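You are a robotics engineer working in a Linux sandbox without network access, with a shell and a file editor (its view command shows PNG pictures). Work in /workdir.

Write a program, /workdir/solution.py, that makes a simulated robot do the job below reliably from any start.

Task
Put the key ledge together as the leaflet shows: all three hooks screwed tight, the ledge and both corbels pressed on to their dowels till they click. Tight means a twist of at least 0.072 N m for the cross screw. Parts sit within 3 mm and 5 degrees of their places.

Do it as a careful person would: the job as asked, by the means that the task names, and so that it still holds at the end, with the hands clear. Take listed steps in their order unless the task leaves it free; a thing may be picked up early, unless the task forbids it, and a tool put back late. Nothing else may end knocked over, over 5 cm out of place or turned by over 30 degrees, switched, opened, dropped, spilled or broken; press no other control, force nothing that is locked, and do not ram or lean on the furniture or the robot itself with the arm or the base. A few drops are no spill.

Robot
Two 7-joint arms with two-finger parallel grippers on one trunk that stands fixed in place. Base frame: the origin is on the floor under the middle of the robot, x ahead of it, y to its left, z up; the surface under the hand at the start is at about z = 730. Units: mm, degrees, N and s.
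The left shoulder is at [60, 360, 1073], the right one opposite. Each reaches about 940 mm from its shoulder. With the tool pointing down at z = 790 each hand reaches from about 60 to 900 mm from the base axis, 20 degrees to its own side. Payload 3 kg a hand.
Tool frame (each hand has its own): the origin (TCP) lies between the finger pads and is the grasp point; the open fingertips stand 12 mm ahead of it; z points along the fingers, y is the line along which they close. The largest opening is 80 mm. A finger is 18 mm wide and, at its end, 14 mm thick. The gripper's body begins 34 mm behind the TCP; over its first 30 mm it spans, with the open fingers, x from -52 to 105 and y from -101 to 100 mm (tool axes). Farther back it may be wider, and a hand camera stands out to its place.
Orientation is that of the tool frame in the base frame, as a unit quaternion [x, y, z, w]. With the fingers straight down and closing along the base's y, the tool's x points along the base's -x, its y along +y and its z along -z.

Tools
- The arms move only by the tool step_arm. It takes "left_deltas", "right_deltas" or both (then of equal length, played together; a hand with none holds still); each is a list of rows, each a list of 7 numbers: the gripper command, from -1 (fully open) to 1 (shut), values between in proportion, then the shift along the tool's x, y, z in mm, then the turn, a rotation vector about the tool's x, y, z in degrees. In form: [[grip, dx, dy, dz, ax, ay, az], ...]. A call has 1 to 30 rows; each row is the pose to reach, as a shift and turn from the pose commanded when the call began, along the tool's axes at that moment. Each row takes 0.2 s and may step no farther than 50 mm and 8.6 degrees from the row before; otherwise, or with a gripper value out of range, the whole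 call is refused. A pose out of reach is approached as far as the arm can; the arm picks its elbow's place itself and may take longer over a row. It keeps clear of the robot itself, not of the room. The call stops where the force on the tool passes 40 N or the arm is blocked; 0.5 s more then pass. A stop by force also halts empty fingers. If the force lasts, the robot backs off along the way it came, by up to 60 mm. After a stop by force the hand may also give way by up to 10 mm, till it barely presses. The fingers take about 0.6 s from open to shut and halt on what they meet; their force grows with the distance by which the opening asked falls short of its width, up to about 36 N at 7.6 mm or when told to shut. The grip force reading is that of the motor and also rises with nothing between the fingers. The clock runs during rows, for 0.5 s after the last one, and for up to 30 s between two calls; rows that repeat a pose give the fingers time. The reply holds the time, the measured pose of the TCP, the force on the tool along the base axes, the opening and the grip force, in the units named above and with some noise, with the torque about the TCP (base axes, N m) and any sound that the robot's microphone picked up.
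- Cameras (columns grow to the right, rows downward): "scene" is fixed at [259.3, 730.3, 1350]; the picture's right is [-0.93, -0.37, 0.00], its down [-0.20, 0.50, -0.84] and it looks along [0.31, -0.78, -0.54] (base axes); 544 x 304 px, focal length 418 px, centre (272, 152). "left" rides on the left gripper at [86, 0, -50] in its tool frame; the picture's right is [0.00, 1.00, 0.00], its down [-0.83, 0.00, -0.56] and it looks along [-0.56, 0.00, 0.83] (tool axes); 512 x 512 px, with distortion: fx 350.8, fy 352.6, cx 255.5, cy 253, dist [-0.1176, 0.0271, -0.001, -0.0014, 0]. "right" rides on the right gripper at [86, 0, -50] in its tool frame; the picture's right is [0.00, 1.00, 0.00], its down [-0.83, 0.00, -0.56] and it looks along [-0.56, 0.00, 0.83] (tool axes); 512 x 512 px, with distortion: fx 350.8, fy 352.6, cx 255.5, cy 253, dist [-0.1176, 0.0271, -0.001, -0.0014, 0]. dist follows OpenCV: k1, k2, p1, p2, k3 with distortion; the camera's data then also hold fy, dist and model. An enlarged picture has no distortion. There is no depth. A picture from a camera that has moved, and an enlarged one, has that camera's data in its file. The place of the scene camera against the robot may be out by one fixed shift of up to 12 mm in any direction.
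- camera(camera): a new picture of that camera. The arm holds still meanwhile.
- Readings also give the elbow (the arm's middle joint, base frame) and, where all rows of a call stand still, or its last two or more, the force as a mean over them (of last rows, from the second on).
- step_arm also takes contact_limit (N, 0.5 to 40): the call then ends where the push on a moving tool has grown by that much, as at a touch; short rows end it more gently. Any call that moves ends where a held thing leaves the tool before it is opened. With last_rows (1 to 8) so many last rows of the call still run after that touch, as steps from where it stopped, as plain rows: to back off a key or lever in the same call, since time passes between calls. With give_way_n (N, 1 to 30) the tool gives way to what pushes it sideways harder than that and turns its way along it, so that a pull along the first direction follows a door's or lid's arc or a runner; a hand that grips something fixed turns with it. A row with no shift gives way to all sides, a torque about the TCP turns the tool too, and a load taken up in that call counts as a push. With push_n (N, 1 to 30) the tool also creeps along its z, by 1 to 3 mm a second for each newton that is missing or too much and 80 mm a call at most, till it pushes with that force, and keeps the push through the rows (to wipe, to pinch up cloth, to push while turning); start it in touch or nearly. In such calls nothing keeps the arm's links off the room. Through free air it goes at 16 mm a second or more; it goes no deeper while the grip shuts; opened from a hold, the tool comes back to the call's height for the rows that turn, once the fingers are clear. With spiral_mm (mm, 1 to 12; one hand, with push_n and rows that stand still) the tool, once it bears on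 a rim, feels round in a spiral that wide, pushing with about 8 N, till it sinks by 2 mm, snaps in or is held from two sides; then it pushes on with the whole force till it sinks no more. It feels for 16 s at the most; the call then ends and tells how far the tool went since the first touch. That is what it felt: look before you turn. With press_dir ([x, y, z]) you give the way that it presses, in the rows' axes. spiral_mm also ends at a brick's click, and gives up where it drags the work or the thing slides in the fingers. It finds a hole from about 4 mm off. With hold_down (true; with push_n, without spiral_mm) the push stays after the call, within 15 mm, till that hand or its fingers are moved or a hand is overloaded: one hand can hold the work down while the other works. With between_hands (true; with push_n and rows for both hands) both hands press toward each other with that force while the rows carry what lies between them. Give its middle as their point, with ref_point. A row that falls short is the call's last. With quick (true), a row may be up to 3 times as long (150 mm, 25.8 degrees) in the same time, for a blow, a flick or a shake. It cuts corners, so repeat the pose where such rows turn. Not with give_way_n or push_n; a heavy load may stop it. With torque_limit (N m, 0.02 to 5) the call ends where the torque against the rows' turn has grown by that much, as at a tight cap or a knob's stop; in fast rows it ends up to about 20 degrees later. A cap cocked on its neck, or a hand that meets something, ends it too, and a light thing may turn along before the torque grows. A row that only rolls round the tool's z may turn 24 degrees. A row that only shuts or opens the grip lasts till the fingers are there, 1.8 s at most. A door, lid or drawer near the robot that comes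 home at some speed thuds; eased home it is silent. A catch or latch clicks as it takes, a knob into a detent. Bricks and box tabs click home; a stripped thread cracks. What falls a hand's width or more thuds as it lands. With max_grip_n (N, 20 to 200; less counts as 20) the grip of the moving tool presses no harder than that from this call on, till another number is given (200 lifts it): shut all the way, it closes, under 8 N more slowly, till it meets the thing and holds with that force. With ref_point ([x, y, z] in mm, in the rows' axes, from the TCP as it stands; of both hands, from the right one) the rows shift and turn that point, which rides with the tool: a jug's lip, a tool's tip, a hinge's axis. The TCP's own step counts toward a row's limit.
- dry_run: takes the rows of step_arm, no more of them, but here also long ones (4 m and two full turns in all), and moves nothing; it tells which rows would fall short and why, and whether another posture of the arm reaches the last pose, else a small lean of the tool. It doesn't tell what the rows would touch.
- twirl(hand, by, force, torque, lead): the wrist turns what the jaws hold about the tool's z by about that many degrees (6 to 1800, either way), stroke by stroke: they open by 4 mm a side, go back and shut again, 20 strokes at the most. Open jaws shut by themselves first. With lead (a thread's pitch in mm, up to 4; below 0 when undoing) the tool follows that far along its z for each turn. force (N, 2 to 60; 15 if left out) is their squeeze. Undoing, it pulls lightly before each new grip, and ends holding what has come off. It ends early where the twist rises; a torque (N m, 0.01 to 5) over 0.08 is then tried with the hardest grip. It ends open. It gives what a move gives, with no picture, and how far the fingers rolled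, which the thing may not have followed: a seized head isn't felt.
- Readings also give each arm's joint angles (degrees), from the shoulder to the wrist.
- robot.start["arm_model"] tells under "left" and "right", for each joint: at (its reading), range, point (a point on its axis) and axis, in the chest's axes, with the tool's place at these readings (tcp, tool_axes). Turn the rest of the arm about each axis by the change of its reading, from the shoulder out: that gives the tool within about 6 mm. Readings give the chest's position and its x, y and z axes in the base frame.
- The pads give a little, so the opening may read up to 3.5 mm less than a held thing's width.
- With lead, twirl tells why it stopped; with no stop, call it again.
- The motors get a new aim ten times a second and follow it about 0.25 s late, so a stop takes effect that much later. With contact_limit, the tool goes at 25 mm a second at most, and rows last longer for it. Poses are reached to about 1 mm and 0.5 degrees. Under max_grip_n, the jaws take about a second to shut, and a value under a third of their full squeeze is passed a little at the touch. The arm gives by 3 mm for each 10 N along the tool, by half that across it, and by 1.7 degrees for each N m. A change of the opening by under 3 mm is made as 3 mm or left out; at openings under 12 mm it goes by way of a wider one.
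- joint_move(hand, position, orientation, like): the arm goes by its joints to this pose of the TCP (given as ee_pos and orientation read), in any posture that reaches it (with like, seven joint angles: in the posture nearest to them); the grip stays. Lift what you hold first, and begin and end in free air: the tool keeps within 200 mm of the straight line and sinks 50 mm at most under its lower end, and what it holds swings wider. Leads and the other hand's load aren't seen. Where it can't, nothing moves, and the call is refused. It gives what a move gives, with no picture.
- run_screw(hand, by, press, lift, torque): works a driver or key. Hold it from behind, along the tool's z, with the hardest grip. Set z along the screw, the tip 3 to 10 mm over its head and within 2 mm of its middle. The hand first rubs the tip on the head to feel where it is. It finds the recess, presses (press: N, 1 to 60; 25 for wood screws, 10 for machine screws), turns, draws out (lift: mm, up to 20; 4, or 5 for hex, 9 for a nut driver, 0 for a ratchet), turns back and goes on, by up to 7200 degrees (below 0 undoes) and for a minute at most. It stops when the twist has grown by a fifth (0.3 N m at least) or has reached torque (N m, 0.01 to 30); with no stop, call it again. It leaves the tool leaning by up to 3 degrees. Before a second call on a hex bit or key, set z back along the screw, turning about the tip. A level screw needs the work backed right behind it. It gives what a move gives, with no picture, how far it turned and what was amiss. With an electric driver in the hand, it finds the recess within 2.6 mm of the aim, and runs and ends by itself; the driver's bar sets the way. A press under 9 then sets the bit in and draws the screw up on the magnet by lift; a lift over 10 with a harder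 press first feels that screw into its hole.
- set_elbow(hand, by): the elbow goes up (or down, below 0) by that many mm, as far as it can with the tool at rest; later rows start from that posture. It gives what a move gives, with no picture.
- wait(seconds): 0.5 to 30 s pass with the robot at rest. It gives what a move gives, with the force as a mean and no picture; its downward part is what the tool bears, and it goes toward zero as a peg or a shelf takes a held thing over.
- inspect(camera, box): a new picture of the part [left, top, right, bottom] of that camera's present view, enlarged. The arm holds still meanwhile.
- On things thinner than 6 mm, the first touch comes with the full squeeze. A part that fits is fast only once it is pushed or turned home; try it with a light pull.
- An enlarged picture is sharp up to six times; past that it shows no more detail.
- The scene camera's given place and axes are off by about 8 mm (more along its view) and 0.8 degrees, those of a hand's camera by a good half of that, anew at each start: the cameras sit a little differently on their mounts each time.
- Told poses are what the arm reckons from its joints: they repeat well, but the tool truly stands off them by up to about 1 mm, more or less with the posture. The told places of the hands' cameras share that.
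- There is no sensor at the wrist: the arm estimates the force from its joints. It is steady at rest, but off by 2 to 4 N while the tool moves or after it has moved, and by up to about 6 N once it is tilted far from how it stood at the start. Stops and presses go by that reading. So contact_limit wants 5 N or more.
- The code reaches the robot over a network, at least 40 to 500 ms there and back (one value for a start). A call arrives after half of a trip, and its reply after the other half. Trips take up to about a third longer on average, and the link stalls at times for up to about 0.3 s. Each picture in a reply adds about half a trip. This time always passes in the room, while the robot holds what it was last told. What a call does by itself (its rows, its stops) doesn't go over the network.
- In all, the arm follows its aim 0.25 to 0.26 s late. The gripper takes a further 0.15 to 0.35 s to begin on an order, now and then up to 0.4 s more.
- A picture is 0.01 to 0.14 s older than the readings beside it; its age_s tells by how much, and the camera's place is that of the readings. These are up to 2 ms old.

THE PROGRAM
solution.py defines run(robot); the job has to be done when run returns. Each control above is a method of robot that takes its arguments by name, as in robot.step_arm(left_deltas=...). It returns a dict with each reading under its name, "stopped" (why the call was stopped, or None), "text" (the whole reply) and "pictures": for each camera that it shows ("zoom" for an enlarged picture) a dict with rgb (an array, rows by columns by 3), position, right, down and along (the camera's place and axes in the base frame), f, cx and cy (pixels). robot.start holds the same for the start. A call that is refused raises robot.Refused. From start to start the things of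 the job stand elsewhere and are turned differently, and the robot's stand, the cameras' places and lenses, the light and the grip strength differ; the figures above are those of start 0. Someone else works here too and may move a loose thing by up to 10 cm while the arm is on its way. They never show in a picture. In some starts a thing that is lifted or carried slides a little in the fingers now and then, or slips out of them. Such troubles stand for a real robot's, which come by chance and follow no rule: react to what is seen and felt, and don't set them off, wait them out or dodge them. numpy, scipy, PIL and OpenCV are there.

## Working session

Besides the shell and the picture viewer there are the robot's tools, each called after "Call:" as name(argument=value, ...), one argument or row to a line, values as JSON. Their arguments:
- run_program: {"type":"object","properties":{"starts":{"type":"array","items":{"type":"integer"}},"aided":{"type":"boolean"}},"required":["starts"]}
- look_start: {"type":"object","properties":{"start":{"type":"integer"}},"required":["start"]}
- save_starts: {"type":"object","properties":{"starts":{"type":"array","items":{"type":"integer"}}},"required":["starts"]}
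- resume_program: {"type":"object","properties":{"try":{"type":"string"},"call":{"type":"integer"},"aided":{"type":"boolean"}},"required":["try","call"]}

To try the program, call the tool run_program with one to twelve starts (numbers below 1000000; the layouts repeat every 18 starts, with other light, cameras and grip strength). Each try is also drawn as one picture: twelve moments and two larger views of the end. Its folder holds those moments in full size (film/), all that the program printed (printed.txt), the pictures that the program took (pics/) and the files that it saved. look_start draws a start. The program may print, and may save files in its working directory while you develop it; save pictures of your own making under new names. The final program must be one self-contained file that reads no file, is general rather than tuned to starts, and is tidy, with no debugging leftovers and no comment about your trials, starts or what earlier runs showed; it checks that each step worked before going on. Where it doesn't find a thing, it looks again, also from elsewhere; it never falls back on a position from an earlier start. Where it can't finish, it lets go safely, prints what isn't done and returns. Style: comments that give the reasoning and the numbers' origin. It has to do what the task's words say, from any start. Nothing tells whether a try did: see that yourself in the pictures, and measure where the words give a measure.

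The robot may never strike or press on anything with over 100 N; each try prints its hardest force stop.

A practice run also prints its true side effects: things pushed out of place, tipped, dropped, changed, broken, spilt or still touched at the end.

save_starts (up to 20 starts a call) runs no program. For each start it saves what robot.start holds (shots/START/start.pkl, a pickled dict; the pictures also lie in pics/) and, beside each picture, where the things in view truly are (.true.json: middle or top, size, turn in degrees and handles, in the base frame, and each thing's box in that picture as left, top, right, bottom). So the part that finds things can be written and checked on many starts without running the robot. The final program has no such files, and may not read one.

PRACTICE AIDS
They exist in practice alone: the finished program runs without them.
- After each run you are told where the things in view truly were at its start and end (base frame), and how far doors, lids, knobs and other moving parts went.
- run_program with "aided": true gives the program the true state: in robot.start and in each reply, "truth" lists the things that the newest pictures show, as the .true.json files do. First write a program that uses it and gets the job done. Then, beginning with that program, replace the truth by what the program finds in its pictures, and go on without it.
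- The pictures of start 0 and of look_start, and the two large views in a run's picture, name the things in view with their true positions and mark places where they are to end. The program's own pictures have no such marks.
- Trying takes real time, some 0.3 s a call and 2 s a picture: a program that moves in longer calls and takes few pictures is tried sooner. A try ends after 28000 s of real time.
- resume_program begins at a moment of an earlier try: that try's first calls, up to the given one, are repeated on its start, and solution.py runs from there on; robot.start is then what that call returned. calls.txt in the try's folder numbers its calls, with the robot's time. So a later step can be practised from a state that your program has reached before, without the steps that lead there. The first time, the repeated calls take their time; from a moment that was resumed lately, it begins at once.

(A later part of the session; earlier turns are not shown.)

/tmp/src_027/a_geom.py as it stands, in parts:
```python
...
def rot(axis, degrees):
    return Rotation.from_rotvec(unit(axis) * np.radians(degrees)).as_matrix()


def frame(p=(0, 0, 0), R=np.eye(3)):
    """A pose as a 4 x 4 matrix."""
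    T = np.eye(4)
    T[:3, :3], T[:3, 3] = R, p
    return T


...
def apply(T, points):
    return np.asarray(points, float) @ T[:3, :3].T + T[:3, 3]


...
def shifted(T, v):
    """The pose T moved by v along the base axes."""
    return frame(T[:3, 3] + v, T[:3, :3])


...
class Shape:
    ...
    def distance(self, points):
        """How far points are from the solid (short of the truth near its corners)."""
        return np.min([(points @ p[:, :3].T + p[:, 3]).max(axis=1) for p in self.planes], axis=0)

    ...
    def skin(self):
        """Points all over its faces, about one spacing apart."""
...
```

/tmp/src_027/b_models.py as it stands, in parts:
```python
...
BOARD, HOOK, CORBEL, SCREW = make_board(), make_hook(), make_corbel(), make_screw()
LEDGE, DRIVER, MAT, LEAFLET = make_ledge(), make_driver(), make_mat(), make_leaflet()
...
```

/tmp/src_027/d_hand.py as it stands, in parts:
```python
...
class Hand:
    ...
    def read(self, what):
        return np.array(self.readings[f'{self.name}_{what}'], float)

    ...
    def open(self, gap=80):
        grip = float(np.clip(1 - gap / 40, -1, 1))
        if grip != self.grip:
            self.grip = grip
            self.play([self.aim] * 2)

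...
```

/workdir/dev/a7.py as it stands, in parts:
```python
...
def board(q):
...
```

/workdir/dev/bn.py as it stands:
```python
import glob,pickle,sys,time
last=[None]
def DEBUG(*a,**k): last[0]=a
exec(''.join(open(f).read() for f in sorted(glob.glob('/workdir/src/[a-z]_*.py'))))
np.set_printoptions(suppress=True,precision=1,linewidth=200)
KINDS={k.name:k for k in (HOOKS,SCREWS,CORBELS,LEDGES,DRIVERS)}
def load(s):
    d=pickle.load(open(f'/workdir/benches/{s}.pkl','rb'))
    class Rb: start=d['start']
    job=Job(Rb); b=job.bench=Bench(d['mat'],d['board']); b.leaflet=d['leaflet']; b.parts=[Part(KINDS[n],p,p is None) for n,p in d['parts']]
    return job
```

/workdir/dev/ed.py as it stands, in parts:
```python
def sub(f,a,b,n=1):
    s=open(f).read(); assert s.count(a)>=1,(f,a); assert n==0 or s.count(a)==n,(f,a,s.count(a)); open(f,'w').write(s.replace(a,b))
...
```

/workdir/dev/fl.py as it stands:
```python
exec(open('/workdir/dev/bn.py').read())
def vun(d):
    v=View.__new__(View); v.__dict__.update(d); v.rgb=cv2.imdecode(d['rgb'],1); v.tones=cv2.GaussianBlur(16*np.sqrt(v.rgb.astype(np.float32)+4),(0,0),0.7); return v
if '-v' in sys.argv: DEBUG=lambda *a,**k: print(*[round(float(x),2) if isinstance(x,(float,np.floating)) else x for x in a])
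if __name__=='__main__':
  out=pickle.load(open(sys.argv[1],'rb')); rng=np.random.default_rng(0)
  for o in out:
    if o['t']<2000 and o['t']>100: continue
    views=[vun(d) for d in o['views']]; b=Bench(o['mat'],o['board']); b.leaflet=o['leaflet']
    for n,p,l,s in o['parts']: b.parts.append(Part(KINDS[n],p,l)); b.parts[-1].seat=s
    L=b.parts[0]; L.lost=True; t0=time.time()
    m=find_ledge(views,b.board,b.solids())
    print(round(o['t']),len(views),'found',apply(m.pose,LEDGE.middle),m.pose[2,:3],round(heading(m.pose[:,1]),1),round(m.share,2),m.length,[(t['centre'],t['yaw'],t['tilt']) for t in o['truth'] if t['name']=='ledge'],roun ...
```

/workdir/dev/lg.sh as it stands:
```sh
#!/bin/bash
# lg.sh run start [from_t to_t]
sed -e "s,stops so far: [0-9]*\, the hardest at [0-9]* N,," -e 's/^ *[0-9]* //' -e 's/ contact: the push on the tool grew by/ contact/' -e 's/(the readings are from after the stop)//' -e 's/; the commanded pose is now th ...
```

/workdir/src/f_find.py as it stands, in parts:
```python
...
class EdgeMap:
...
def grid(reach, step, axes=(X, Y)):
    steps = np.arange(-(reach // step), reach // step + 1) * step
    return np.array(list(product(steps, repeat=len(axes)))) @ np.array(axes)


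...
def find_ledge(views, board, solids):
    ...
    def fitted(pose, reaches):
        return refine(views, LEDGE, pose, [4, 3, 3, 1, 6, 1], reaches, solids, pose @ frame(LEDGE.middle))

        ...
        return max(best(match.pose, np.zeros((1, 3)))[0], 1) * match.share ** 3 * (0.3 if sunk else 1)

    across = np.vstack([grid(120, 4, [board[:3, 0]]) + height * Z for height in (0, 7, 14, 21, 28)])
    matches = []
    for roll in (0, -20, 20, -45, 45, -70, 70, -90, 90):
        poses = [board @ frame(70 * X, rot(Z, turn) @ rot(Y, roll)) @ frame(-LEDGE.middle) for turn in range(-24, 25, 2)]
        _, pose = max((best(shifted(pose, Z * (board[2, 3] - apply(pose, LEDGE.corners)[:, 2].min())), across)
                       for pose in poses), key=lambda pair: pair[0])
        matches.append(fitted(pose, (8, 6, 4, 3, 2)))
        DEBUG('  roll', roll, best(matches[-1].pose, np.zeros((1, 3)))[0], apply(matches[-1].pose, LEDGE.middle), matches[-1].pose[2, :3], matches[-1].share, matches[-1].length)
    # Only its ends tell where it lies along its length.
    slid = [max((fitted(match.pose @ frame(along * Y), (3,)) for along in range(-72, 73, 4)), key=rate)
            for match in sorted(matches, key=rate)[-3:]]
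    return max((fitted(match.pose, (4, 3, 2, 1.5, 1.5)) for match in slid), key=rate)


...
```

```bash
cd /workdir; sed -i 's/if o\[.t.\]<2000 and o\[.t.\]>100: continue/if not o["parts"][0][2] and not (o["t"]>2000 and "rv_" in sys.argv[1]): continue/' dev/fl.py;  python3 dev/fl.py benches/rv_026_25.pkl -v 2>&1 | head -10; python3 - <<'EOF'
exec(open('/workdir/dev/bn.py').read())
p=LEDGE.skin[::len(LEDGE.skin)//120]; print(len(p), np.sort(p[:,2])[:12])
P=frame((62,0,35),rot(Y,11))@frame(-LEDGE.middle); print(BOARD.distance(apply(P,p)).min(), BOARD.distance(apply(P,LEDGE.skin)).min())
EOF
```

```text
  roll 0 159.0 [ 703.7 -134.3  773. ] [-0.1  0.   1. ] 0.33 1284.0
  roll -20 210.0 [ 708.1 -136.4  778.9] [0.3 0.  0.9] 0.09 2068.0
  roll 20 149.0 [ 705.4 -134.   773.7] [-0.3  0.   1. ] 0.94 1292.0
  roll -45 177.0 [ 695.2 -132.8  790.3] [ 0.7 -0.   0.7] 0.43 2376.0
  roll 45 123.0 [ 692.2 -135.   776.1] [-0.8  0.   0.6] 0.39 2264.0
  roll -70 134.0 [ 687.5 -132.4  792.7] [0.9 0.  0.4] 0.52 2372.0
  roll 70 114.0 [ 688.8 -135.   787.3] [-0.9  0.   0.4] 0.43 2996.0
  roll -90 115.0 [ 688.3 -137.7  777.6] [ 1.  0. -0.] 0.44 2276.0
  roll 90 94.0 [ 692.7 -129.5  768.8] [-1. -0.  0.] 0.14 2760.0
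2056 3 found [ 707.2 -134.3  773.3] [-0.2  0.   1. ] 89.9 0.95 1304.0 [([712.0, -133.0, 772.0], -90.0, 0)] 3.7
121 [0. 0. 0. 0. 0. 0. 0. 0. 0. 0. 0. 0.]
-8.21397418072639 -9.304671051223792
```

```bash
cd /workdir; cat > /tmp/e.py <<'EOF'
exec(open('dev/ed.py').read())
f='src/f_find.py'
sub(f,"matches.append(fitted(pose, (8, 6, 4, 3, 2)))","matches.append(max((fitted(shifted(pose, shift), (6, 5, 4, 3, 2)) for shift in grid(12, 6, [board[:3, 0]])), key=rate))")
EOF
python3 /tmp/e.py; python3 dev/fl.py benches/rv_026_25.pkl; dev/mk.sh dev/j1.py dev/x4.py; rm -rf /tmp/src_027; cp -r src /tmp/src_027
```

```text
2056 3 found [ 712.1 -152.5  772.7] [ 0. -0.  1.] 89.8 0.92 1652.0 [([712.0, -133.0, 772.0], -90.0, 0)] 6.9
2090 3 found [ 718.1 -119.5  772. ] [0.2 0.  1. ] 90.1 0.91 932.0 [([712.0, -133.0, 772.0], -90.0, 0)] 5.7
2166 3 found [ 712.4 -134.   772.8] [-0. -0.  1.] 89.3 0.99 1672.0 [([713.0, -133.0, 772.0], -91.0, 0)] 7.1
2251 3 found [ 712.5 -133.   772.4] [-0. -0.  1.] 89.0 0.98 1656.0 [([712.0, -133.0, 772.0], -91.0, 0)] 6.1
2332 3 found [ 713.4 -133.3  772.7] [-0.  0.  1.] 88.9 1.0 1644.0 [([713.0, -133.0, 772.0], -91.0, 0)] 6.5
2407 3 found [ 712.6 -133.3  772.8] [-0. -0.  1.] 88.8 1.0 1648.0 [([713.0, -133.0, 772.0], -91.0, 0)] 6.3
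2498 3 found [ 707.3 -132.5  773.3] [-0.2 -0.   1. ] 88.8 0.95 1352.0 [([713.0, -133.0, 772.0], -91.0, 0)] 6.1
```

```bash
cd /workdir; python3 - <<'EOF'
exec(open('dev/ed.py').read())
sub('src/f_find.py',"for along in range(-72, 73, 4)), key=rate)","for along in range(-72, 73, 4)), key=worth)")
EOF
python3 dev/fl.py benches/rv_026_25.pkl; dev/mk.sh dev/j1.py dev/x4.py; rm -rf /tmp/src_027; cp -r src /tmp/src_027
```

```text
2056 3 found [ 712.1 -133.2  772.7] [ 0. -0.  1.] 89.8 0.99 1692.0 [([712.0, -133.0, 772.0], -90.0, 0)] 6.2
2090 3 found [ 721.1 -143.8  772.3] [0.3 0.  1. ] 90.0 0.9 920.0 [([712.0, -133.0, 772.0], -90.0, 0)] 5.2
2166 3 found [ 712.4 -134.   772.8] [-0. -0.  1.] 89.3 0.99 1672.0 [([713.0, -133.0, 772.0], -91.0, 0)] 6.1
2251 3 found [ 712.5 -133.   772.4] [-0. -0.  1.] 89.0 0.98 1656.0 [([712.0, -133.0, 772.0], -91.0, 0)] 6.3
2332 3 found [ 713.4 -133.3  772.7] [-0.  0.  1.] 88.9 1.0 1644.0 [([713.0, -133.0, 772.0], -91.0, 0)] 6.2
2407 3 found [ 712.6 -133.3  772.8] [-0. -0.  1.] 88.8 1.0 1648.0 [([713.0, -133.0, 772.0], -91.0, 0)] 6.0
2498 3 found [ 707.3 -132.5  773.3] [-0.2 -0.   1. ] 88.8 0.95 1352.0 [([713.0, -133.0, 772.0], -91.0, 0)] 6.1
```

Call:
run_program(
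  starts=[0,1,2,3,5,9,6,8,10,11,14,15],
  aided=true,
)

```text
start 0: the program ran to its end; ended at 1378 s after 502 calls; force stops 0; side effects: none; picture: runs/027_start0/film.png
truly, at the start (base frame, mm): key hook middle [478.0, 96.0, 757.0], turned -98.0 degrees; key hook middle [504.0, 221.0, 758.0], turned 64.0 degrees; key hook middle [499.0, 48.0, 758.0], turned 105.0 degrees; cross screw middle [594.0, 254.0, 749.0], turned -179.0 degrees; ledge middle [765.0, -33.0, 772.0], turned -90.0 degrees; cross screw middle [554.0, -62.0, 749.0], turned 174.0 degrees; corbel middle [701.0, 232.0, 765.0], turned -90.0 degrees; corbel middle [743.0, 293.0, 765.0], turned -65.0 degrees; cross screw middle [494.0, -161.0, 749.0], turned -174.0 degrees; cross screwdriver middle [640.0, -323.0, 753.0], turned 0.0 degrees; back board middle [645.0, -33.0, 753.0], turned -90.0 degrees; blue work board middle [640.0, -33.0, 741.0], turned -90.0 degrees; leaflet middle [927.0, -114.0, 863.0], turned -92.0 degrees
truly, at the end (base frame, mm): key hook middle [478.0, 96.0, 757.0], turned -98.0 degrees; key hook middle [504.0, 221.0, 758.0], turned 64.0 degrees; key hook middle [499.0, 48.0, 758.0], turned 105.0 degrees; cross screw middle [594.0, 254.0, 749.0], turned -179.0 degrees; ledge middle [800.0, -36.0, 751.0], turned -91.0 degrees; cross screw middle [554.0, -62.0, 749.0], turned 174.0 degrees; corbel middle [658.0, -205.0, 784.0], turned -90.0 degrees; corbel middle [657.0, 139.0, 784.0], turned -90.0 degrees; cross screwdriver middle [640.0, -323.0, 753.0], turned 0.0 degrees
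Trouble: the left hand has lost its load.
Trouble: the left hand has lost its load.
Trouble: lab.
Trouble: no grasp is free for the ledge.
Trouble: no loose ledge is in sight.
Trouble: no grasp is free for the ledge.
Trouble: no loose ledge is in sight.
Trouble: no grasp is free for the ledge.
Trouble: no loose ledge is in sight.
Trouble: no grasp is free for the ledge.
(watch, [], [], 0.3)[0]:
       ~~~~~~~~~~~~~^^^^^^^^^^^^^^^^^^^^
  File "solution.py", line 2275, in time_up
    def time_up(*a): raise TimeUp()
                     ^^^^^^^^^^^^^^
<run_path>.TimeUp

start 1: the program ran to its end; ended at 1223 s after 451 calls; force stops 0; side effects: none; picture: runs/027_start1/film.png
truly, at the start (base frame, mm): key hook middle [610.0, 380.0, 758.0], turned -38.0 degrees; key hook middle [549.0, 229.0, 758.0], turned -75.0 degrees; key hook middle [533.0, 9.0, 758.0], turned 111.0 degrees; cross screw middle [598.0, 85.0, 749.0], turned -13.0 degrees; ledge middle [815.0, 67.0, 772.0], turned -90.0 degrees; cross screw middle [527.0, 298.0, 741.0], turned -136.0 degrees; corbel middle [780.0, 390.0, 765.0], turned -23.0 degrees; corbel middle [681.0, 393.0, 765.0], turned 36.0 degrees; cross screw middle [549.0, -101.0, 749.0], turned -8.0 degrees; cross screwdriver middle [690.0, -223.0, 753.0], turned 0.0 degrees; back board middle [695.0, 67.0, 753.0], turned -90.0 degrees; blue work board middle [690.0, 67.0, 741.0], turned -90.0 degrees; leaflet middle [965.0, 47.0, 863.0], turned -89.0 degrees
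truly, at the end (base frame, mm): key hook middle [610.0, 380.0, 758.0], turned -38.0 degrees; key hook middle [549.0, 229.0, 758.0], turned -75.0 degrees; cross screw middle [598.0, 85.0, 749.0], turned -13.0 degrees; ledge middle [766.0, 67.0, 766.0], turned -90.0 degrees; corbel middle [706.0, -105.0, 784.0], turned -90.0 degrees; corbel middle [706.0, 239.0, 784.0], turned -90.0 degrees; cross screw middle [549.0, -101.0, 749.0], turned -8.0 degrees; cross screwdriver middle [690.0, -223.0, 753.0], turned 0.0 degrees; back board middle [693.0, 67.0, 753.0], turned -90.0 degrees; blue work board middle [690.0, 67.0, 741.0], turned -90.0 degrees
Trouble: the left hand has lost its load.
Trouble: the corbel doesn't sit in the hand as it should.
Trouble: lab.
Trouble: the back board isn't where it was.
Trouble: the back board isn't where it was.
Trouble: no grasp is free for the ledge.
Trouble: no loose ledge is in sight.
Trouble: no loose ledge is in sight.
Trouble: no grasp is free for the ledge.
Trouble: no loose ledge is in sight.
['press the ledge on']

start 2: the program ran to its end; ended at 725 s after 306 calls; force stops 0; side effects: none; picture: runs/027_start2/film.png
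truly, at the start (base frame, mm): key hook middle [549.0, 317.0, 758.0], turned 172.0 degrees; key hook middle [692.0, 362.0, 758.0], turned -158.0 degrees; key hook middle [475.0, 63.0, 756.0], turned -41.0 degrees; cross screw middle [495.0, 207.0, 749.0], turned 96.0 degrees; ledge middle [765.0, 17.0, 772.0], turned -90.0 degrees; cross screw middle [528.0, 75.0, 749.0], turned -141.0 degrees; corbel middle [701.0, 282.0, 765.0], turned -90.0 degrees; corbel middle [617.0, 368.0, 763.0], turned -139.0 degrees; cross screw middle [494.0, -176.0, 749.0], turned 9.0 degrees; cross screwdriver middle [640.0, -273.0, 753.0], turned 0.0 degrees; back board middle [645.0, 17.0, 753.0], turned -90.0 degrees; blue work board middle [640.0, 17.0, 741.0], turned -90.0 degrees
truly, at the end (base frame, mm): key hook middle [549.0, 317.0, 758.0], turned 172.0 degrees; key hook middle [692.0, 362.0, 758.0], turned -158.0 degrees; key hook middle [475.0, 63.0, 756.0], turned -41.0 degrees; ledge middle [738.0, 17.0, 762.0], turned -90.0 degrees; cross screw middle [528.0, 75.0, 749.0], turned -141.0 degrees; corbel middle [658.0, -155.0, 784.0], turned -90.0 degrees; corbel middle [658.0, 189.0, 784.0], turned -90.0 degrees; cross screw middle [494.0, -176.0, 749.0], turned 9.0 degrees; cross screwdriver middle [640.0, -273.0, 753.0], turned 0.0 degrees
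Trouble: lab.
Trouble: lab.
Trouble: no grasp is free for the ledge.
Trouble: no grasp is free for the ledge.
Trouble: no grasp is free for the ledge.
Trouble: no grasp is free for the ledge.
Trouble: no grasp is free for the ledge.
Trouble: no grasp is free for the ledge.
['press the ledge on']

start 3: the program ran to its end; ended at 646 s after 262 calls; force stops 0; side effects: none; picture: runs/027_start3/film.png
truly, at the start (base frame, mm): key hook middle [575.0, 252.0, 758.0], turned -86.0 degrees; key hook middle [518.0, 55.0, 755.0], turned 80.0 degrees; key hook middle [529.0, 196.0, 758.0], turned -82.0 degrees; cross screw middle [555.0, 121.0, 749.0], turned -105.0 degrees; ledge middle [815.0, 67.0, 772.0], turned -90.0 degrees; cross screw middle [601.0, 91.0, 749.0], turned 81.0 degrees; corbel middle [651.0, 394.0, 765.0], turned -76.0 degrees; corbel middle [570.0, 372.0, 765.0], turned 18.0 degrees; cross screw middle [526.0, 109.0, 741.0], turned 18.0 degrees; back board middle [695.0, 67.0, 753.0], turned -90.0 degrees; blue work board middle [690.0, 67.0, 741.0], turned -90.0 degrees; cross screwdriver middle [690.0, -223.0, 753.0], turned 0.0 degrees
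truly, at the end (base frame, mm): key hook middle [575.0, 252.0, 758.0], turned -86.0 degrees; key hook middle [518.0, 55.0, 755.0], turned 80.0 degrees; key hook middle [529.0, 196.0, 758.0], turned -82.0 degrees; cross screw middle [555.0, 121.0, 749.0], turned -105.0 degrees; ledge middle [791.0, 68.0, 758.0], turned -90.0 degrees; cross screw middle [601.0, 91.0, 749.0], turned 81.0 degrees; corbel middle [703.0, 239.0, 784.0], turned -90.0 degrees; corbel middle [707.0, -105.0, 784.0], turned -89.0 degrees; cross screwdriver middle [690.0, -223.0, 753.0], turned 0.0 degrees
Trouble: lab.
Trouble: no grasp is free for the ledge.
Trouble: no grasp is free for the ledge.
Trouble: no grasp is free for the ledge.
Trouble: no grasp is free for the ledge.
Trouble: no grasp is free for the ledge.
Trouble: no grasp is free for the ledge.
Trouble: no grasp is free for the ledge.
['press the ledge on']

start 5: the program ran to its end; ended at 524 s after 236 calls; force stops 0; side effects: none; picture: runs/027_start5/film.png
truly, at the start (base frame, mm): key hook middle [657.0, 282.0, 750.0], turned -53.0 degrees; key hook middle [525.0, 42.0, 758.0], turned -93.0 degrees; key hook middle [478.0, -54.0, 758.0], turned 60.0 degrees; cross screw middle [551.0, 227.0, 749.0], turned 128.0 degrees; ledge middle [765.0, -83.0, 772.0], turned -90.0 degrees; cross screw middle [532.0, -52.0, 749.0], turned 36.0 degrees; corbel middle [750.0, 262.0, 765.0], turned -8.0 degrees; corbel middle [665.0, 233.0, 765.0], turned 86.0 degrees; cross screw middle [490.0, -175.0, 749.0], turned -53.0 degrees; back board middle [645.0, -83.0, 753.0], turned -90.0 degrees; blue work board middle [640.0, -83.0, 741.0], turned -90.0 degrees; cross screwdriver middle [640.0, -373.0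, 753.0], turned 0.0 degrees; leaflet middle [924.0, -68.0, 863.0], turned -91.0 degrees
truly, at the end (base frame, mm): key hook middle [657.0, 282.0, 750.0], turned -53.0 degrees; key hook middle [525.0, 42.0, 758.0], turned -93.0 degrees; key hook middle [478.0, -54.0, 758.0], turned 60.0 degrees; ledge middle [698.0, -82.0, 791.0], turned -90.0 degrees; cross screw middle [532.0, -52.0, 749.0], turned 36.0 degrees; corbel middle [659.0, 90.0, 784.0], turned -90.0 degrees; corbel middle [659.0, -254.0, 784.0], turned -90.0 degrees; cross screw middle [490.0, -175.0, 749.0], turned -53.0 degrees; cross screwdriver middle [640.0, -373.0, 753.0], turned 0.0 degrees
Trouble: lab.
Trouble: lab.
[]

start 9: the program ran to its end; ended at 929 s after 345 calls; force stops 0; side effects: none; picture: runs/027_start9/film.png
truly, at the start (base frame, mm): key hook middle [704.0, 228.0, 758.0], turned -70.0 degrees; key hook middle [603.0, -33.0, 758.0], turned -88.0 degrees; key hook middle [606.0, 216.0, 758.0], turned 131.0 degrees; cross screw middle [618.0, 9.0, 749.0], turned -37.0 degrees; ledge middle [865.0, -83.0, 772.0], turned -90.0 degrees; cross screw middle [614.0, -270.0, 749.0], turned 113.0 degrees; corbel middle [850.0, 218.0, 765.0], turned 177.0 degrees; corbel middle [730.0, 285.0, 757.0], turned 128.0 degrees; cross screw middle [643.0, -71.0, 749.0], turned -40.0 degrees; back board middle [745.0, -83.0, 753.0], turned -90.0 degrees; blue work board middle [740.0, -83.0, 741.0], turned -90.0 degrees; cross screwdriver middle [740.0, -373.0, 753.0], turned 0.0 degrees
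truly, at the end (base frame, mm): key hook middle [704.0, 228.0, 758.0], turned -71.0 degrees; key hook middle [603.0, -33.0, 758.0], turned -88.0 degrees; key hook middle [606.0, 216.0, 758.0], turned 131.0 degrees; cross screw middle [618.0, 9.0, 749.0], turned -38.0 degrees; ledge middle [816.0, -83.0, 766.0], turned -90.0 degrees; cross screw middle [614.0, -270.0, 749.0], turned 113.0 degrees; corbel middle [756.0, -255.0, 784.0], turned -90.0 degrees; corbel middle [756.0, 89.0, 784.0], turned -90.0 degrees; cross screw middle [643.0, -71.0, 749.0], turned -40.0 degrees; cross screwdriver middle [740.0, -373.0, 753.0], turned 0.0 degrees
Trouble: lab.
Trouble: no grasp is free for the ledge.
Trouble: no grasp is free for the ledge.
Trouble: no grasp is free for the ledge.
Trouble: no grasp is free for the ledge.
Trouble: no loose ledge is in sight.
Trouble: no grasp is free for the ledge.
Trouble: no loose ledge is in sight.
['press the ledge on']

start 6: the program ran to its end; ended at 1375 s after 588 calls; force stops 0; side effects: none; picture: runs/027_start6/film.png
truly, at the start (base frame, mm): key hook middle [481.0, -53.0, 758.0], turned 98.0 degrees; key hook middle [769.0, 145.0, 758.0], turned 129.0 degrees; key hook middle [481.0, -200.0, 758.0], turned 108.0 degrees; ledge middle [765.0, -133.0, 772.0], turned -90.0 degrees; cross screw middle [510.0, -307.0, 749.0], turned -97.0 degrees; corbel middle [618.0, 155.0, 765.0], turned -104.0 degrees; corbel middle [705.0, 236.0, 740.0], turned -64.0 degrees; cross screw middle [523.0, -117.0, 749.0], turned 70.0 degrees; cross screwdriver middle [640.0, -423.0, 753.0], turned 0.0 degrees; back board middle [645.0, -133.0, 753.0], turned -90.0 degrees; blue work board middle [640.0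, -133.0, 741.0], turned -90.0 degrees
truly, at the end (base frame, mm): key hook middle [619.0, -134.0, 774.0], turned -91.0 degrees; key hook middle [620.0, -39.0, 774.0], turned -90.0 degrees; key hook middle [619.0, -230.0, 774.0], turned -90.0 degrees; cross screw middle [633.0, -39.0, 756.0], turned -155.0 degrees; ledge middle [765.0, -133.0, 772.0], turned -90.0 degrees; cross screw middle [632.0, -134.0, 756.0], turned 38.0 degrees; corbel middle [618.0, 155.0, 765.0], turned -104.0 degrees; corbel middle [705.0, 236.0, 740.0], turned -59.0 degrees; cross screw middle [632.0, -229.0, 756.0], turned -110.0 degrees; cross screwdriver middle [579.0, -132.0, 789.0], turned 1.0 degrees; back board middle [643.0, -134.0, 753.0], turned -90.0 degrees; blue work board middle [640.0, -133.0, 741.0], turned -90.0 degrees
Trouble: lab.
Trouble: lab.
Trouble: lab.
Trouble: lab.
Trouble: the screwdriver isn't in sight.
Trouble: the screwdriver isn't in sight.
Trouble: the screwdriver isn't in sight.
Trouble: the screwdriver isn't in sight.
(watch, [], [], 0.3)[0]:
       ~~~~~~~~~~~~~^^^^^^^^^^^^^^^^^^^^
  File "solution.py", line 2275, in time_up
    def time_up(*a): raise TimeUp()
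                     ^^^^^^^^^^^^^^
<run_path>.TimeUp

start 8: the program ran to its end; ended at 1018 s after 481 calls; force stops 0; side effects: none; picture: runs/027_start8/film.png
truly, at the start (base frame, mm): key hook middle [507.0, 94.0, 758.0], turned 54.0 degrees; key hook middle [554.0, -77.0, 758.0], turned 171.0 degrees; key hook middle [488.0, 24.0, 758.0], turned 146.0 degrees; cross screw middle [498.0, -25.0, 749.0], turned -54.0 degrees; ledge middle [765.0, -33.0, 772.0], turned -90.0 degrees; cross screw middle [550.0, -2.0, 749.0], turned 36.0 degrees; corbel middle [836.0, 213.0, 740.0], turned 142.0 degrees; corbel middle [694.0, 284.0, 765.0], turned 108.0 degrees; cross screw middle [477.0, -174.0, 741.0], turned 116.0 degrees; back board middle [645.0, -33.0, 753.0], turned -90.0 degrees; blue work board middle [640.0, -33.0, 741.0], turned -90.0 degrees; cross screwdriver middle [640.0, -323.0, 753.0], turned 0.0 degrees
truly, at the end (base frame, mm): key hook middle [620.0, -33.0, 774.0], turned -90.0 degrees; key hook middle [619.0, -128.0, 774.0], turned -90.0 degrees; key hook middle [620.0, 62.0, 774.0], turned -91.0 degrees; cross screw middle [633.0, -33.0, 756.0], turned 6.0 degrees; ledge middle [765.0, -33.0, 772.0], turned -90.0 degrees; cross screw middle [633.0, -128.0, 756.0], turned -117.0 degrees; corbel middle [836.0, 213.0, 740.0], turned 142.0 degrees; corbel middle [694.0, 284.0, 765.0], turned 108.0 degrees; cross screwdriver middle [640.0, -323.0, 753.0], turned 0.0 degrees
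Trouble: lab.
Trouble: lab.
Trouble: lab.
Trouble: lab.
Trouble: the screw isn't where it was.
[]

start 10: the program ran to its end; ended at 789 s after 419 calls; force stops 0; side effects: none; picture: runs/027_start10/film.png
truly, at the start (base frame, mm): key hook middle [500.0, 45.0, 758.0], turned -30.0 degrees; key hook middle [525.0, -8.0, 758.0], turned -93.0 degrees; key hook middle [502.0, 118.0, 758.0], turned 70.0 degrees; cross screw middle [482.0, -5.0, 741.0], turned 18.0 degrees; ledge middle [765.0, -133.0, 772.0], turned -90.0 degrees; corbel middle [552.0, 187.0, 765.0], turned 36.0 degrees; corbel middle [776.0, 131.0, 765.0], turned -36.0 degrees; cross screw middle [478.0, -37.0, 741.0], turned -50.0 degrees; cross screwdriver middle [640.0, -423.0, 753.0], turned 0.0 degrees; back board middle [645.0, -133.0, 753.0], turned -90.0 degrees; blue work board middle [640.0, -133.0, 741.0], turned -90.0 degrees; leaflet middle [926.0, -76.0, 863.0], turned -87.0 degrees
truly, at the end (base frame, mm): key hook middle [619.0, -133.0, 774.0], turned -91.0 degrees; key hook middle [620.0, -228.0, 774.0], turned -90.0 degrees; key hook middle [620.0, -38.0, 774.0], turned -91.0 degrees; ledge middle [765.0, -133.0, 772.0], turned -90.0 degrees; cross screw middle [632.0, -133.0, 756.0], turned 0.0 degrees; corbel middle [552.0, 187.0, 765.0], turned 36.0 degrees; corbel middle [776.0, 131.0, 765.0], turned -36.0 degrees; cross screw middle [632.0, -228.0, 756.0], turned -38.0 degrees; cross screwdriver middle [639.0, -422.0, 753.0], turned 0.0 degrees; back board middle [643.0, -133.0, 753.0], turned -90.0 degrees; blue work board middle [640.0, -133.0, 741.0], turned -90.0 degrees
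Trouble: the left hand has lost its load.
Trouble: lab.
Trouble: lab.
Trouble: lab.
Trouble: the left hand has lost its load.
[]

start 11: the program ran to its end; ended at 774 s after 344 calls; force stops 0; side effects: none; picture: runs/027_start11/film.png
truly, at the start (base frame, mm): key hook middle [553.0, 161.0, 758.0], turned 107.0 degrees; key hook middle [551.0, -262.0, 758.0], turned -168.0 degrees; key hook middle [528.0, -187.0, 758.0], turned 92.0 degrees; cross screw middle [543.0, -69.0, 749.0], turned -17.0 degrees; ledge middle [815.0, -83.0, 772.0], turned -90.0 degrees; cross screw middle [537.0, -131.0, 749.0], turned -75.0 degrees; corbel middle [706.0, 273.0, 762.0], turned -43.0 degrees; corbel middle [637.0, 248.0, 765.0], turned -165.0 degrees; cross screw middle [562.0, 70.0, 749.0], turned 61.0 degrees; back board middle [695.0, -83.0, 753.0], turned -90.0 degrees; blue work board middle [690.0, -83.0, 741.0], turned -90.0 degrees; cross screwdriver middle [690.0, -373.0, 753.0], turned 0.0 degrees
truly, at the end (base frame, mm): key hook middle [670.0, 11.0, 774.0], turned -90.0 degrees; key hook middle [670.0, -179.0, 774.0], turned -90.0 degrees; key hook middle [670.0, -84.0, 774.0], turned -90.0 degrees; cross screw middle [683.0, 11.0, 756.0], turned 17.0 degrees; ledge middle [815.0, -83.0, 772.0], turned -90.0 degrees; cross screw middle [683.0, -84.0, 756.0], turned 16.0 degrees; corbel middle [706.0, 273.0, 762.0], turned -43.0 degrees; corbel middle [637.0, 248.0, 765.0], turned -165.0 degrees; cross screw middle [683.0, -179.0, 756.0], turned 152.0 degrees; cross screwdriver middle [690.0, -373.0, 753.0], turned 0.0 degrees
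Trouble: lab.
Trouble: lab.
Trouble: lab.
Trouble: lab.
[]

start 14: the program ran to its end; ended at 1114 s after 561 calls; force stops 0; side effects: none; picture: runs/027_start14/film.png
truly, at the start (base frame, mm): key hook middle [531.0, 44.0, 758.0], turned -79.0 degrees; key hook middle [603.0, 316.0, 758.0], turned -50.0 degrees; key hook middle [491.0, 193.0, 738.0], turned -15.0 degrees; cross screw middle [601.0, 42.0, 749.0], turned -73.0 degrees; ledge middle [815.0, 17.0, 772.0], turned -90.0 degrees; cross screw middle [560.0, 185.0, 749.0], turned 75.0 degrees; corbel middle [700.0, 346.0, 765.0], turned 113.0 degrees; corbel middle [778.0, 351.0, 765.0], turned -48.0 degrees; cross screw middle [525.0, -173.0, 741.0], turned -100.0 degrees; cross screwdriver middle [690.0, -273.0, 753.0], turned 0.0 degrees; back board middle [695.0, 17.0, 753.0], turned -90.0 degrees; blue work board middle [690.0, 17.0, 741.0], turned -90.0 degrees
truly, at the end (base frame, mm): key hook middle [668.0, 17.0, 774.0], turned -90.0 degrees; key hook middle [668.0, 113.0, 774.0], turned -91.0 degrees; key hook middle [668.0, -77.0, 774.0], turned -90.0 degrees; cross screw middle [682.0, 113.0, 756.0], turned -178.0 degrees; ledge middle [815.0, 17.0, 772.0], turned -90.0 degrees; corbel middle [700.0, 346.0, 765.0], turned 113.0 degrees; corbel middle [778.0, 351.0, 765.0], turned -48.0 degrees; cross screw middle [680.0, -77.0, 756.0], turned -104.0 degrees; cross screwdriver middle [690.0, -273.0, 753.0], turned 0.0 degrees
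Trouble: the hook isn't down in its pocket.
Trouble: lab.
Trouble: no grasp is free for the screw.
Trouble: lab.
Trouble: lab.
Trouble: no grasp is free for the screw.
Trouble: lab.
[]

start 15: the program ran to its end; ended at 1403 s after 661 calls; force stops 0; side effects: kl hook0 is still touched; picture: runs/027_start15/film.png
truly, at the start (base frame, mm): key hook middle [793.0, 365.0, 757.0], turned -145.0 degrees; key hook middle [519.0, -118.0, 755.0], turned 119.0 degrees; key hook middle [530.0, 22.0, 758.0], turned 104.0 degrees; cross screw middle [568.0, 103.0, 749.0], turned -49.0 degrees; ledge middle [815.0, 17.0, 772.0], turned -90.0 degrees; cross screw middle [600.0, 48.0, 749.0], turned -111.0 degrees; corbel middle [524.0, 275.0, 763.0], turned 127.0 degrees; corbel middle [624.0, 342.0, 765.0], turned 77.0 degrees; cross screw middle [553.0, 165.0, 749.0], turned 43.0 degrees; back board middle [695.0, 17.0, 753.0], turned -90.0 degrees; blue work board middle [690.0, 17.0, 741.0], turned -90.0 degrees; cross screwdriver middle [690.0, -273.0, 753.0], turned 0.0 degrees
truly, at the end (base frame, mm): key hook middle [405.0, 1.0, 738.0], turned 35.0 degrees; key hook middle [670.0, -77.0, 774.0], turned -90.0 degrees; key hook middle [670.0, 18.0, 774.0], turned -90.0 degrees; cross screw middle [568.0, 103.0, 749.0], turned -49.0 degrees; ledge middle [815.0, 17.0, 772.0], turned -90.0 degrees; cross screw middle [600.0, 48.0, 749.0], turned -111.0 degrees; corbel middle [524.0, 275.0, 763.0], turned 127.0 degrees; corbel middle [624.0, 342.0, 765.0], turned 77.0 degrees; cross screw middle [553.0, 165.0, 749.0], turned 43.0 degrees; blue work board middle [690.0, 17.0, 741.0], turned -90.0 degrees; back board middle [695.0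, 17.0, 753.0], turned -90.0 degrees; cross screwdriver middle [690.0, -273.0, 753.0], turned 0.0 degrees
Trouble: the left hand has lost its load.
Trouble: the right hand has lost its load.
Trouble: the right hand has lost its load.
Trouble: the hook couldn't be turned as needed.
Trouble: the hook couldn't be turned as needed.
Trouble: the left hand has lost its load.
(watch, [], [], 0.3)[0]:
       ~~~~~~~~~~~~~^^^^^^^^^^^^^^^^^^^^
  File "solution.py", line 2275, in time_up
    def time_up(*a): raise TimeUp()
                     ^^^^^^^^^^^^^^
<run_path>.TimeUp
```

```bash
cd /workdir; for s in 0 1 2 3 5 9; do echo "== $s"; W=330 dev/lg.sh 027 $s | sed -n '/LAB dropped/,$p' | grep -E "^t[0-9]+ (ledge|LAB|TROUBLE|leg|gripped|DONE)|TRUE" | sed -E 's/ TRUE.*(ledge[^ ]*).*/   true \1/' | awk '!(/true/ && $0==p){print} /true/{p=$0}' | head -13; done; grep -h -A1 "before unwind" runs/027_start{0,1}/log.txt | cut -c1-200; grep -h "after" runs/027_start{0,1}/log.txt | grep -v stop | cut -c1-200
```

```text
== 0
t354 LAB dropped ledge 112 0 
t354 TROUBLE lab 
   true ledge(800,-36,751)y-91t118
t386 ledge [795.39 -35.96 755.61] [0.91 -0. 0.41] 89.82 0.58 5184.00 
t464 ledge [791.07 -35.85 756.25] [0.89 0.01 0.46] 91.14 0.78 8124.00 
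t464 TROUBLE no grasp is free for the ledge 
t519 ledge [797.68 -35.92 754.3] [0.93 -0. 0.37] 89.43 0.60 4868.00 
t565 ledge [758.62 -38.66 784.84] [0.7 0. 0.71] 88.95 0.50 1504.00 
t663 ledge [798.3 -35.27 752.9] [0.91 0. 0.41] 89.83 0.56 7084.00 
t663 TROUBLE no loose ledge is in sight 
t727 ledge [797.9 -36.23 753.89] [0.93 -0.01 0.37] 89.16 0.65 5088.00 
t770 ledge [793.85 -38.37 755.43] [0.88 -0. 0.47] 89.38 0.95 1932.00 
t788 TROUBLE no grasp is free for the ledge 
== 1
t414 LAB dropped ledge 100 0 
t414 TROUBLE lab 
   true ledge(766,67,766)y-90t57
t457 TROUBLE the back board isn't where it was 
t501 TROUBLE the back board isn't where it was 
t548 ledge [765.43 68.19 757.76] [0.95 -0. 0.31] 90.17 0.58 4200.00 
t623 ledge [765.62 68.17 764.04] [0.89 0. 0.46] 90.16 0.69 7720.00 
t623 TROUBLE no grasp is free for the ledge 
t686 ledge [766.15 68.66 757.05] [0.95 -0.01 0.32] 89.80 0.56 4428.00 
t769 ledge [766.18 67.08 756.93] [0.96 0. 0.3] 90.10 0.64 7220.00 
t769 TROUBLE no loose ledge is in sight 
t835 ledge [765.78 68.42 757.32] [0.95 -0. 0.32] 89.86 0.63 4536.00 
t918 ledge [767.05 68.47 755.78] [0.95 -0.01 0.31] 89.54 0.61 7808.00 
== 2
t304 LAB dropped ledge 85 0 
t304 TROUBLE lab 
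   true ledge(730,17,772)y-90t0
t339 ledge [729.79 16.85 772.55] [0. 0. 1.] 90.07 0.96 4304.00 
t339 leg left True 6 16 0.11 0.13 [-0. 0. 54.]
t368 gripped left 15.90 16 [-0.28 0.63 -0.2] lean 0.00 [-0.3 0.5 -0.1]
t374 LAB dropped ledge 52 0 
t374 TROUBLE lab 
   true ledge(738,17,762)y-90t96
t412 ledge [736.17 16.96 768.44] [0.94 0. 0.35] 89.96 0.89 5024.00 
t412 TROUBLE no grasp is free for the ledge 
t462 ledge [738.31 17.06 761.97] [-1. 0. -0.09] 89.88 0.92 6328.00 
t462 TROUBLE no grasp is free for the ledge 
== 3
t249 LAB dropped ledge 60 0 
t249 TROUBLE lab 
   true ledge(791,68,758)y-90t69
t283 ledge [791.2 67.61 758.35] [-0.94 -0. 0.35] 90.37 0.83 4720.00 
t283 TROUBLE no grasp is free for the ledge 
t339 ledge [790.94 67.57 759.07] [-0.94 -0. 0.35] 90.50 0.84 4928.00 
t339 TROUBLE no grasp is free for the ledge 
t396 ledge [790.86 67.58 758.54] [-0.92 -0. 0.39] 90.48 0.83 5144.00 
t396 TROUBLE no grasp is free for the ledge 
t452 ledge [791.06 67.64 758.23] [-0.92 -0. 0.39] 90.50 0.84 5128.00 
t452 TROUBLE no grasp is free for the ledge 
t506 ledge [790.88 67.65 758.44] [-0.92 -0. 0.4] 90.53 0.83 5136.00 
t506 TROUBLE no grasp is free for the ledge 
== 5
t339 LAB dropped ledge 72 0 
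t339 TROUBLE lab 
   true ledge(719,-83,772)y-90t0
t376 ledge [719.6 -82.88 772.93] [-0.01 0. 1.] 90.05 0.87 3528.00 
t376 leg right True 6 16 0.57 0.10 [-0. 0. 54.]
t410 gripped right 15.80 16 [0.22 0.02 -0.37] lean 0.00 [1.5 -0.6 -1.7]
t416 LAB dropped ledge 90 0 
t416 TROUBLE lab 
   true ledge(736,-83,772)y-89t0
t452 ledge [736.18 -82.61 772.61] [-0.01 0. 1.] 90.52 0.81 4668.00 
t452 leg right True 6 16 0.47 0.06 [-0. 0. 54.]
t484 gripped right 15.80 16 [0.46 -0.52 0.43] lean 0.00 [0.8 1. -2.9]
t515 DONE all 
== 9
t289 LAB dropped ledge 90 0 
t289 TROUBLE lab 
   true ledge(816,-83,766)y-90t57
t321 ledge [816.79 -82.63 765.79] [0.85 0. 0.53] 90.02 0.72 4220.00 
t321 TROUBLE no grasp is free for the ledge 
t377 ledge [814.68 -83.36 757.88] [0.95 0. 0.31] 90.08 0.70 4280.00 
t377 TROUBLE no grasp is free for the ledge 
t427 ledge [817.32 -81.92 769.18] [0.8 0. 0.6] 90.08 0.69 4800.00 
t427 TROUBLE no grasp is free for the ledge 
t478 ledge [817.08 -81.44 769.81] [0.8 0. 0.6] 90.03 0.70 4876.00 
t478 TROUBLE no grasp is free for the ledge 
t534 ledge [817.09 -81.43 769.77] [0.8 0. 0.6] 90.07 0.65 4788.00 
t617 ledge [814.7 -82.46 763.24] [0.9 -0. 0.44] 89.96 0.59 8836.00 
  149 t153 before unwind [-11.   21.5  39.  114.2 -17.3  50.4 -42.7] 
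  150 t155 after [  9.4   0.7   3.4 137.4   0.4  41.7  12.7] [ 540.2 -250.4  950. ] 
--
  139 t146 before unwind [ 24.9  16.9   0.9 115.   -0.5  48.4 105.7] 
  141 t150 after [ 11.1   0.7   1.7 137.4   0.4  41.9  12.6] [539.7 249.8 950.2] 
  150 t155 after [  9.4   0.7   3.4 137.4   0.4  41.7  12.7] [ 540.2 -250.4  950. ] 
  141 t150 after [ 11.1   0.7   1.7 137.4   0.4  41.9  12.6] [539.7 249.8 950.2] 
```

```bash
cd /workdir; cat > /tmp/t.py <<'EOF'
import sys; sys.argv=['x']; __name__='x'
exec(open('/workdir/dev/fl.py').read())
rows=[]
for s,k in ((0,-3),(1,-3),(2,-1),(3,-1),(9,0)):
    out=[o for o in pickle.load(open(f'runs/027_start{s}/seeks.pkl','rb')) if o['parts'][0][2] and len(o['views'])<=6]; o=out[k]
    print(s,len(out),len(o['views']),[(t['centre'],t['yaw'],t['tilt']) for t in o['truth'] if t['name']=='ledge'])
    ims=[cv2.resize(vun(d).rgb[:,:,::-1],(300,300),interpolation=cv2.INTER_AREA) for d in o['views']]; ims+=[0*ims[0]]*(6-len(ims)); rows.append(np.hstack(ims))
cv2.imwrite('/tmp/a.png',np.vstack(rows))
EOF
python3 /tmp/t.py
```

```text
0 10 3 [([800.0, -36.0, 751.0], -91.0, 118)]
1 5 6 [([766.0, 67.0, 766.0], -90.0, 57)]
2 7 6 [([738.0, 17.0, 762.0], -90.0, 96)]
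3 7 6 [([791.0, 68.0, 758.0], -90.0, 69)]
9 7 6 [([816.0, -83.0, 766.0], -90.0, 57)]
```

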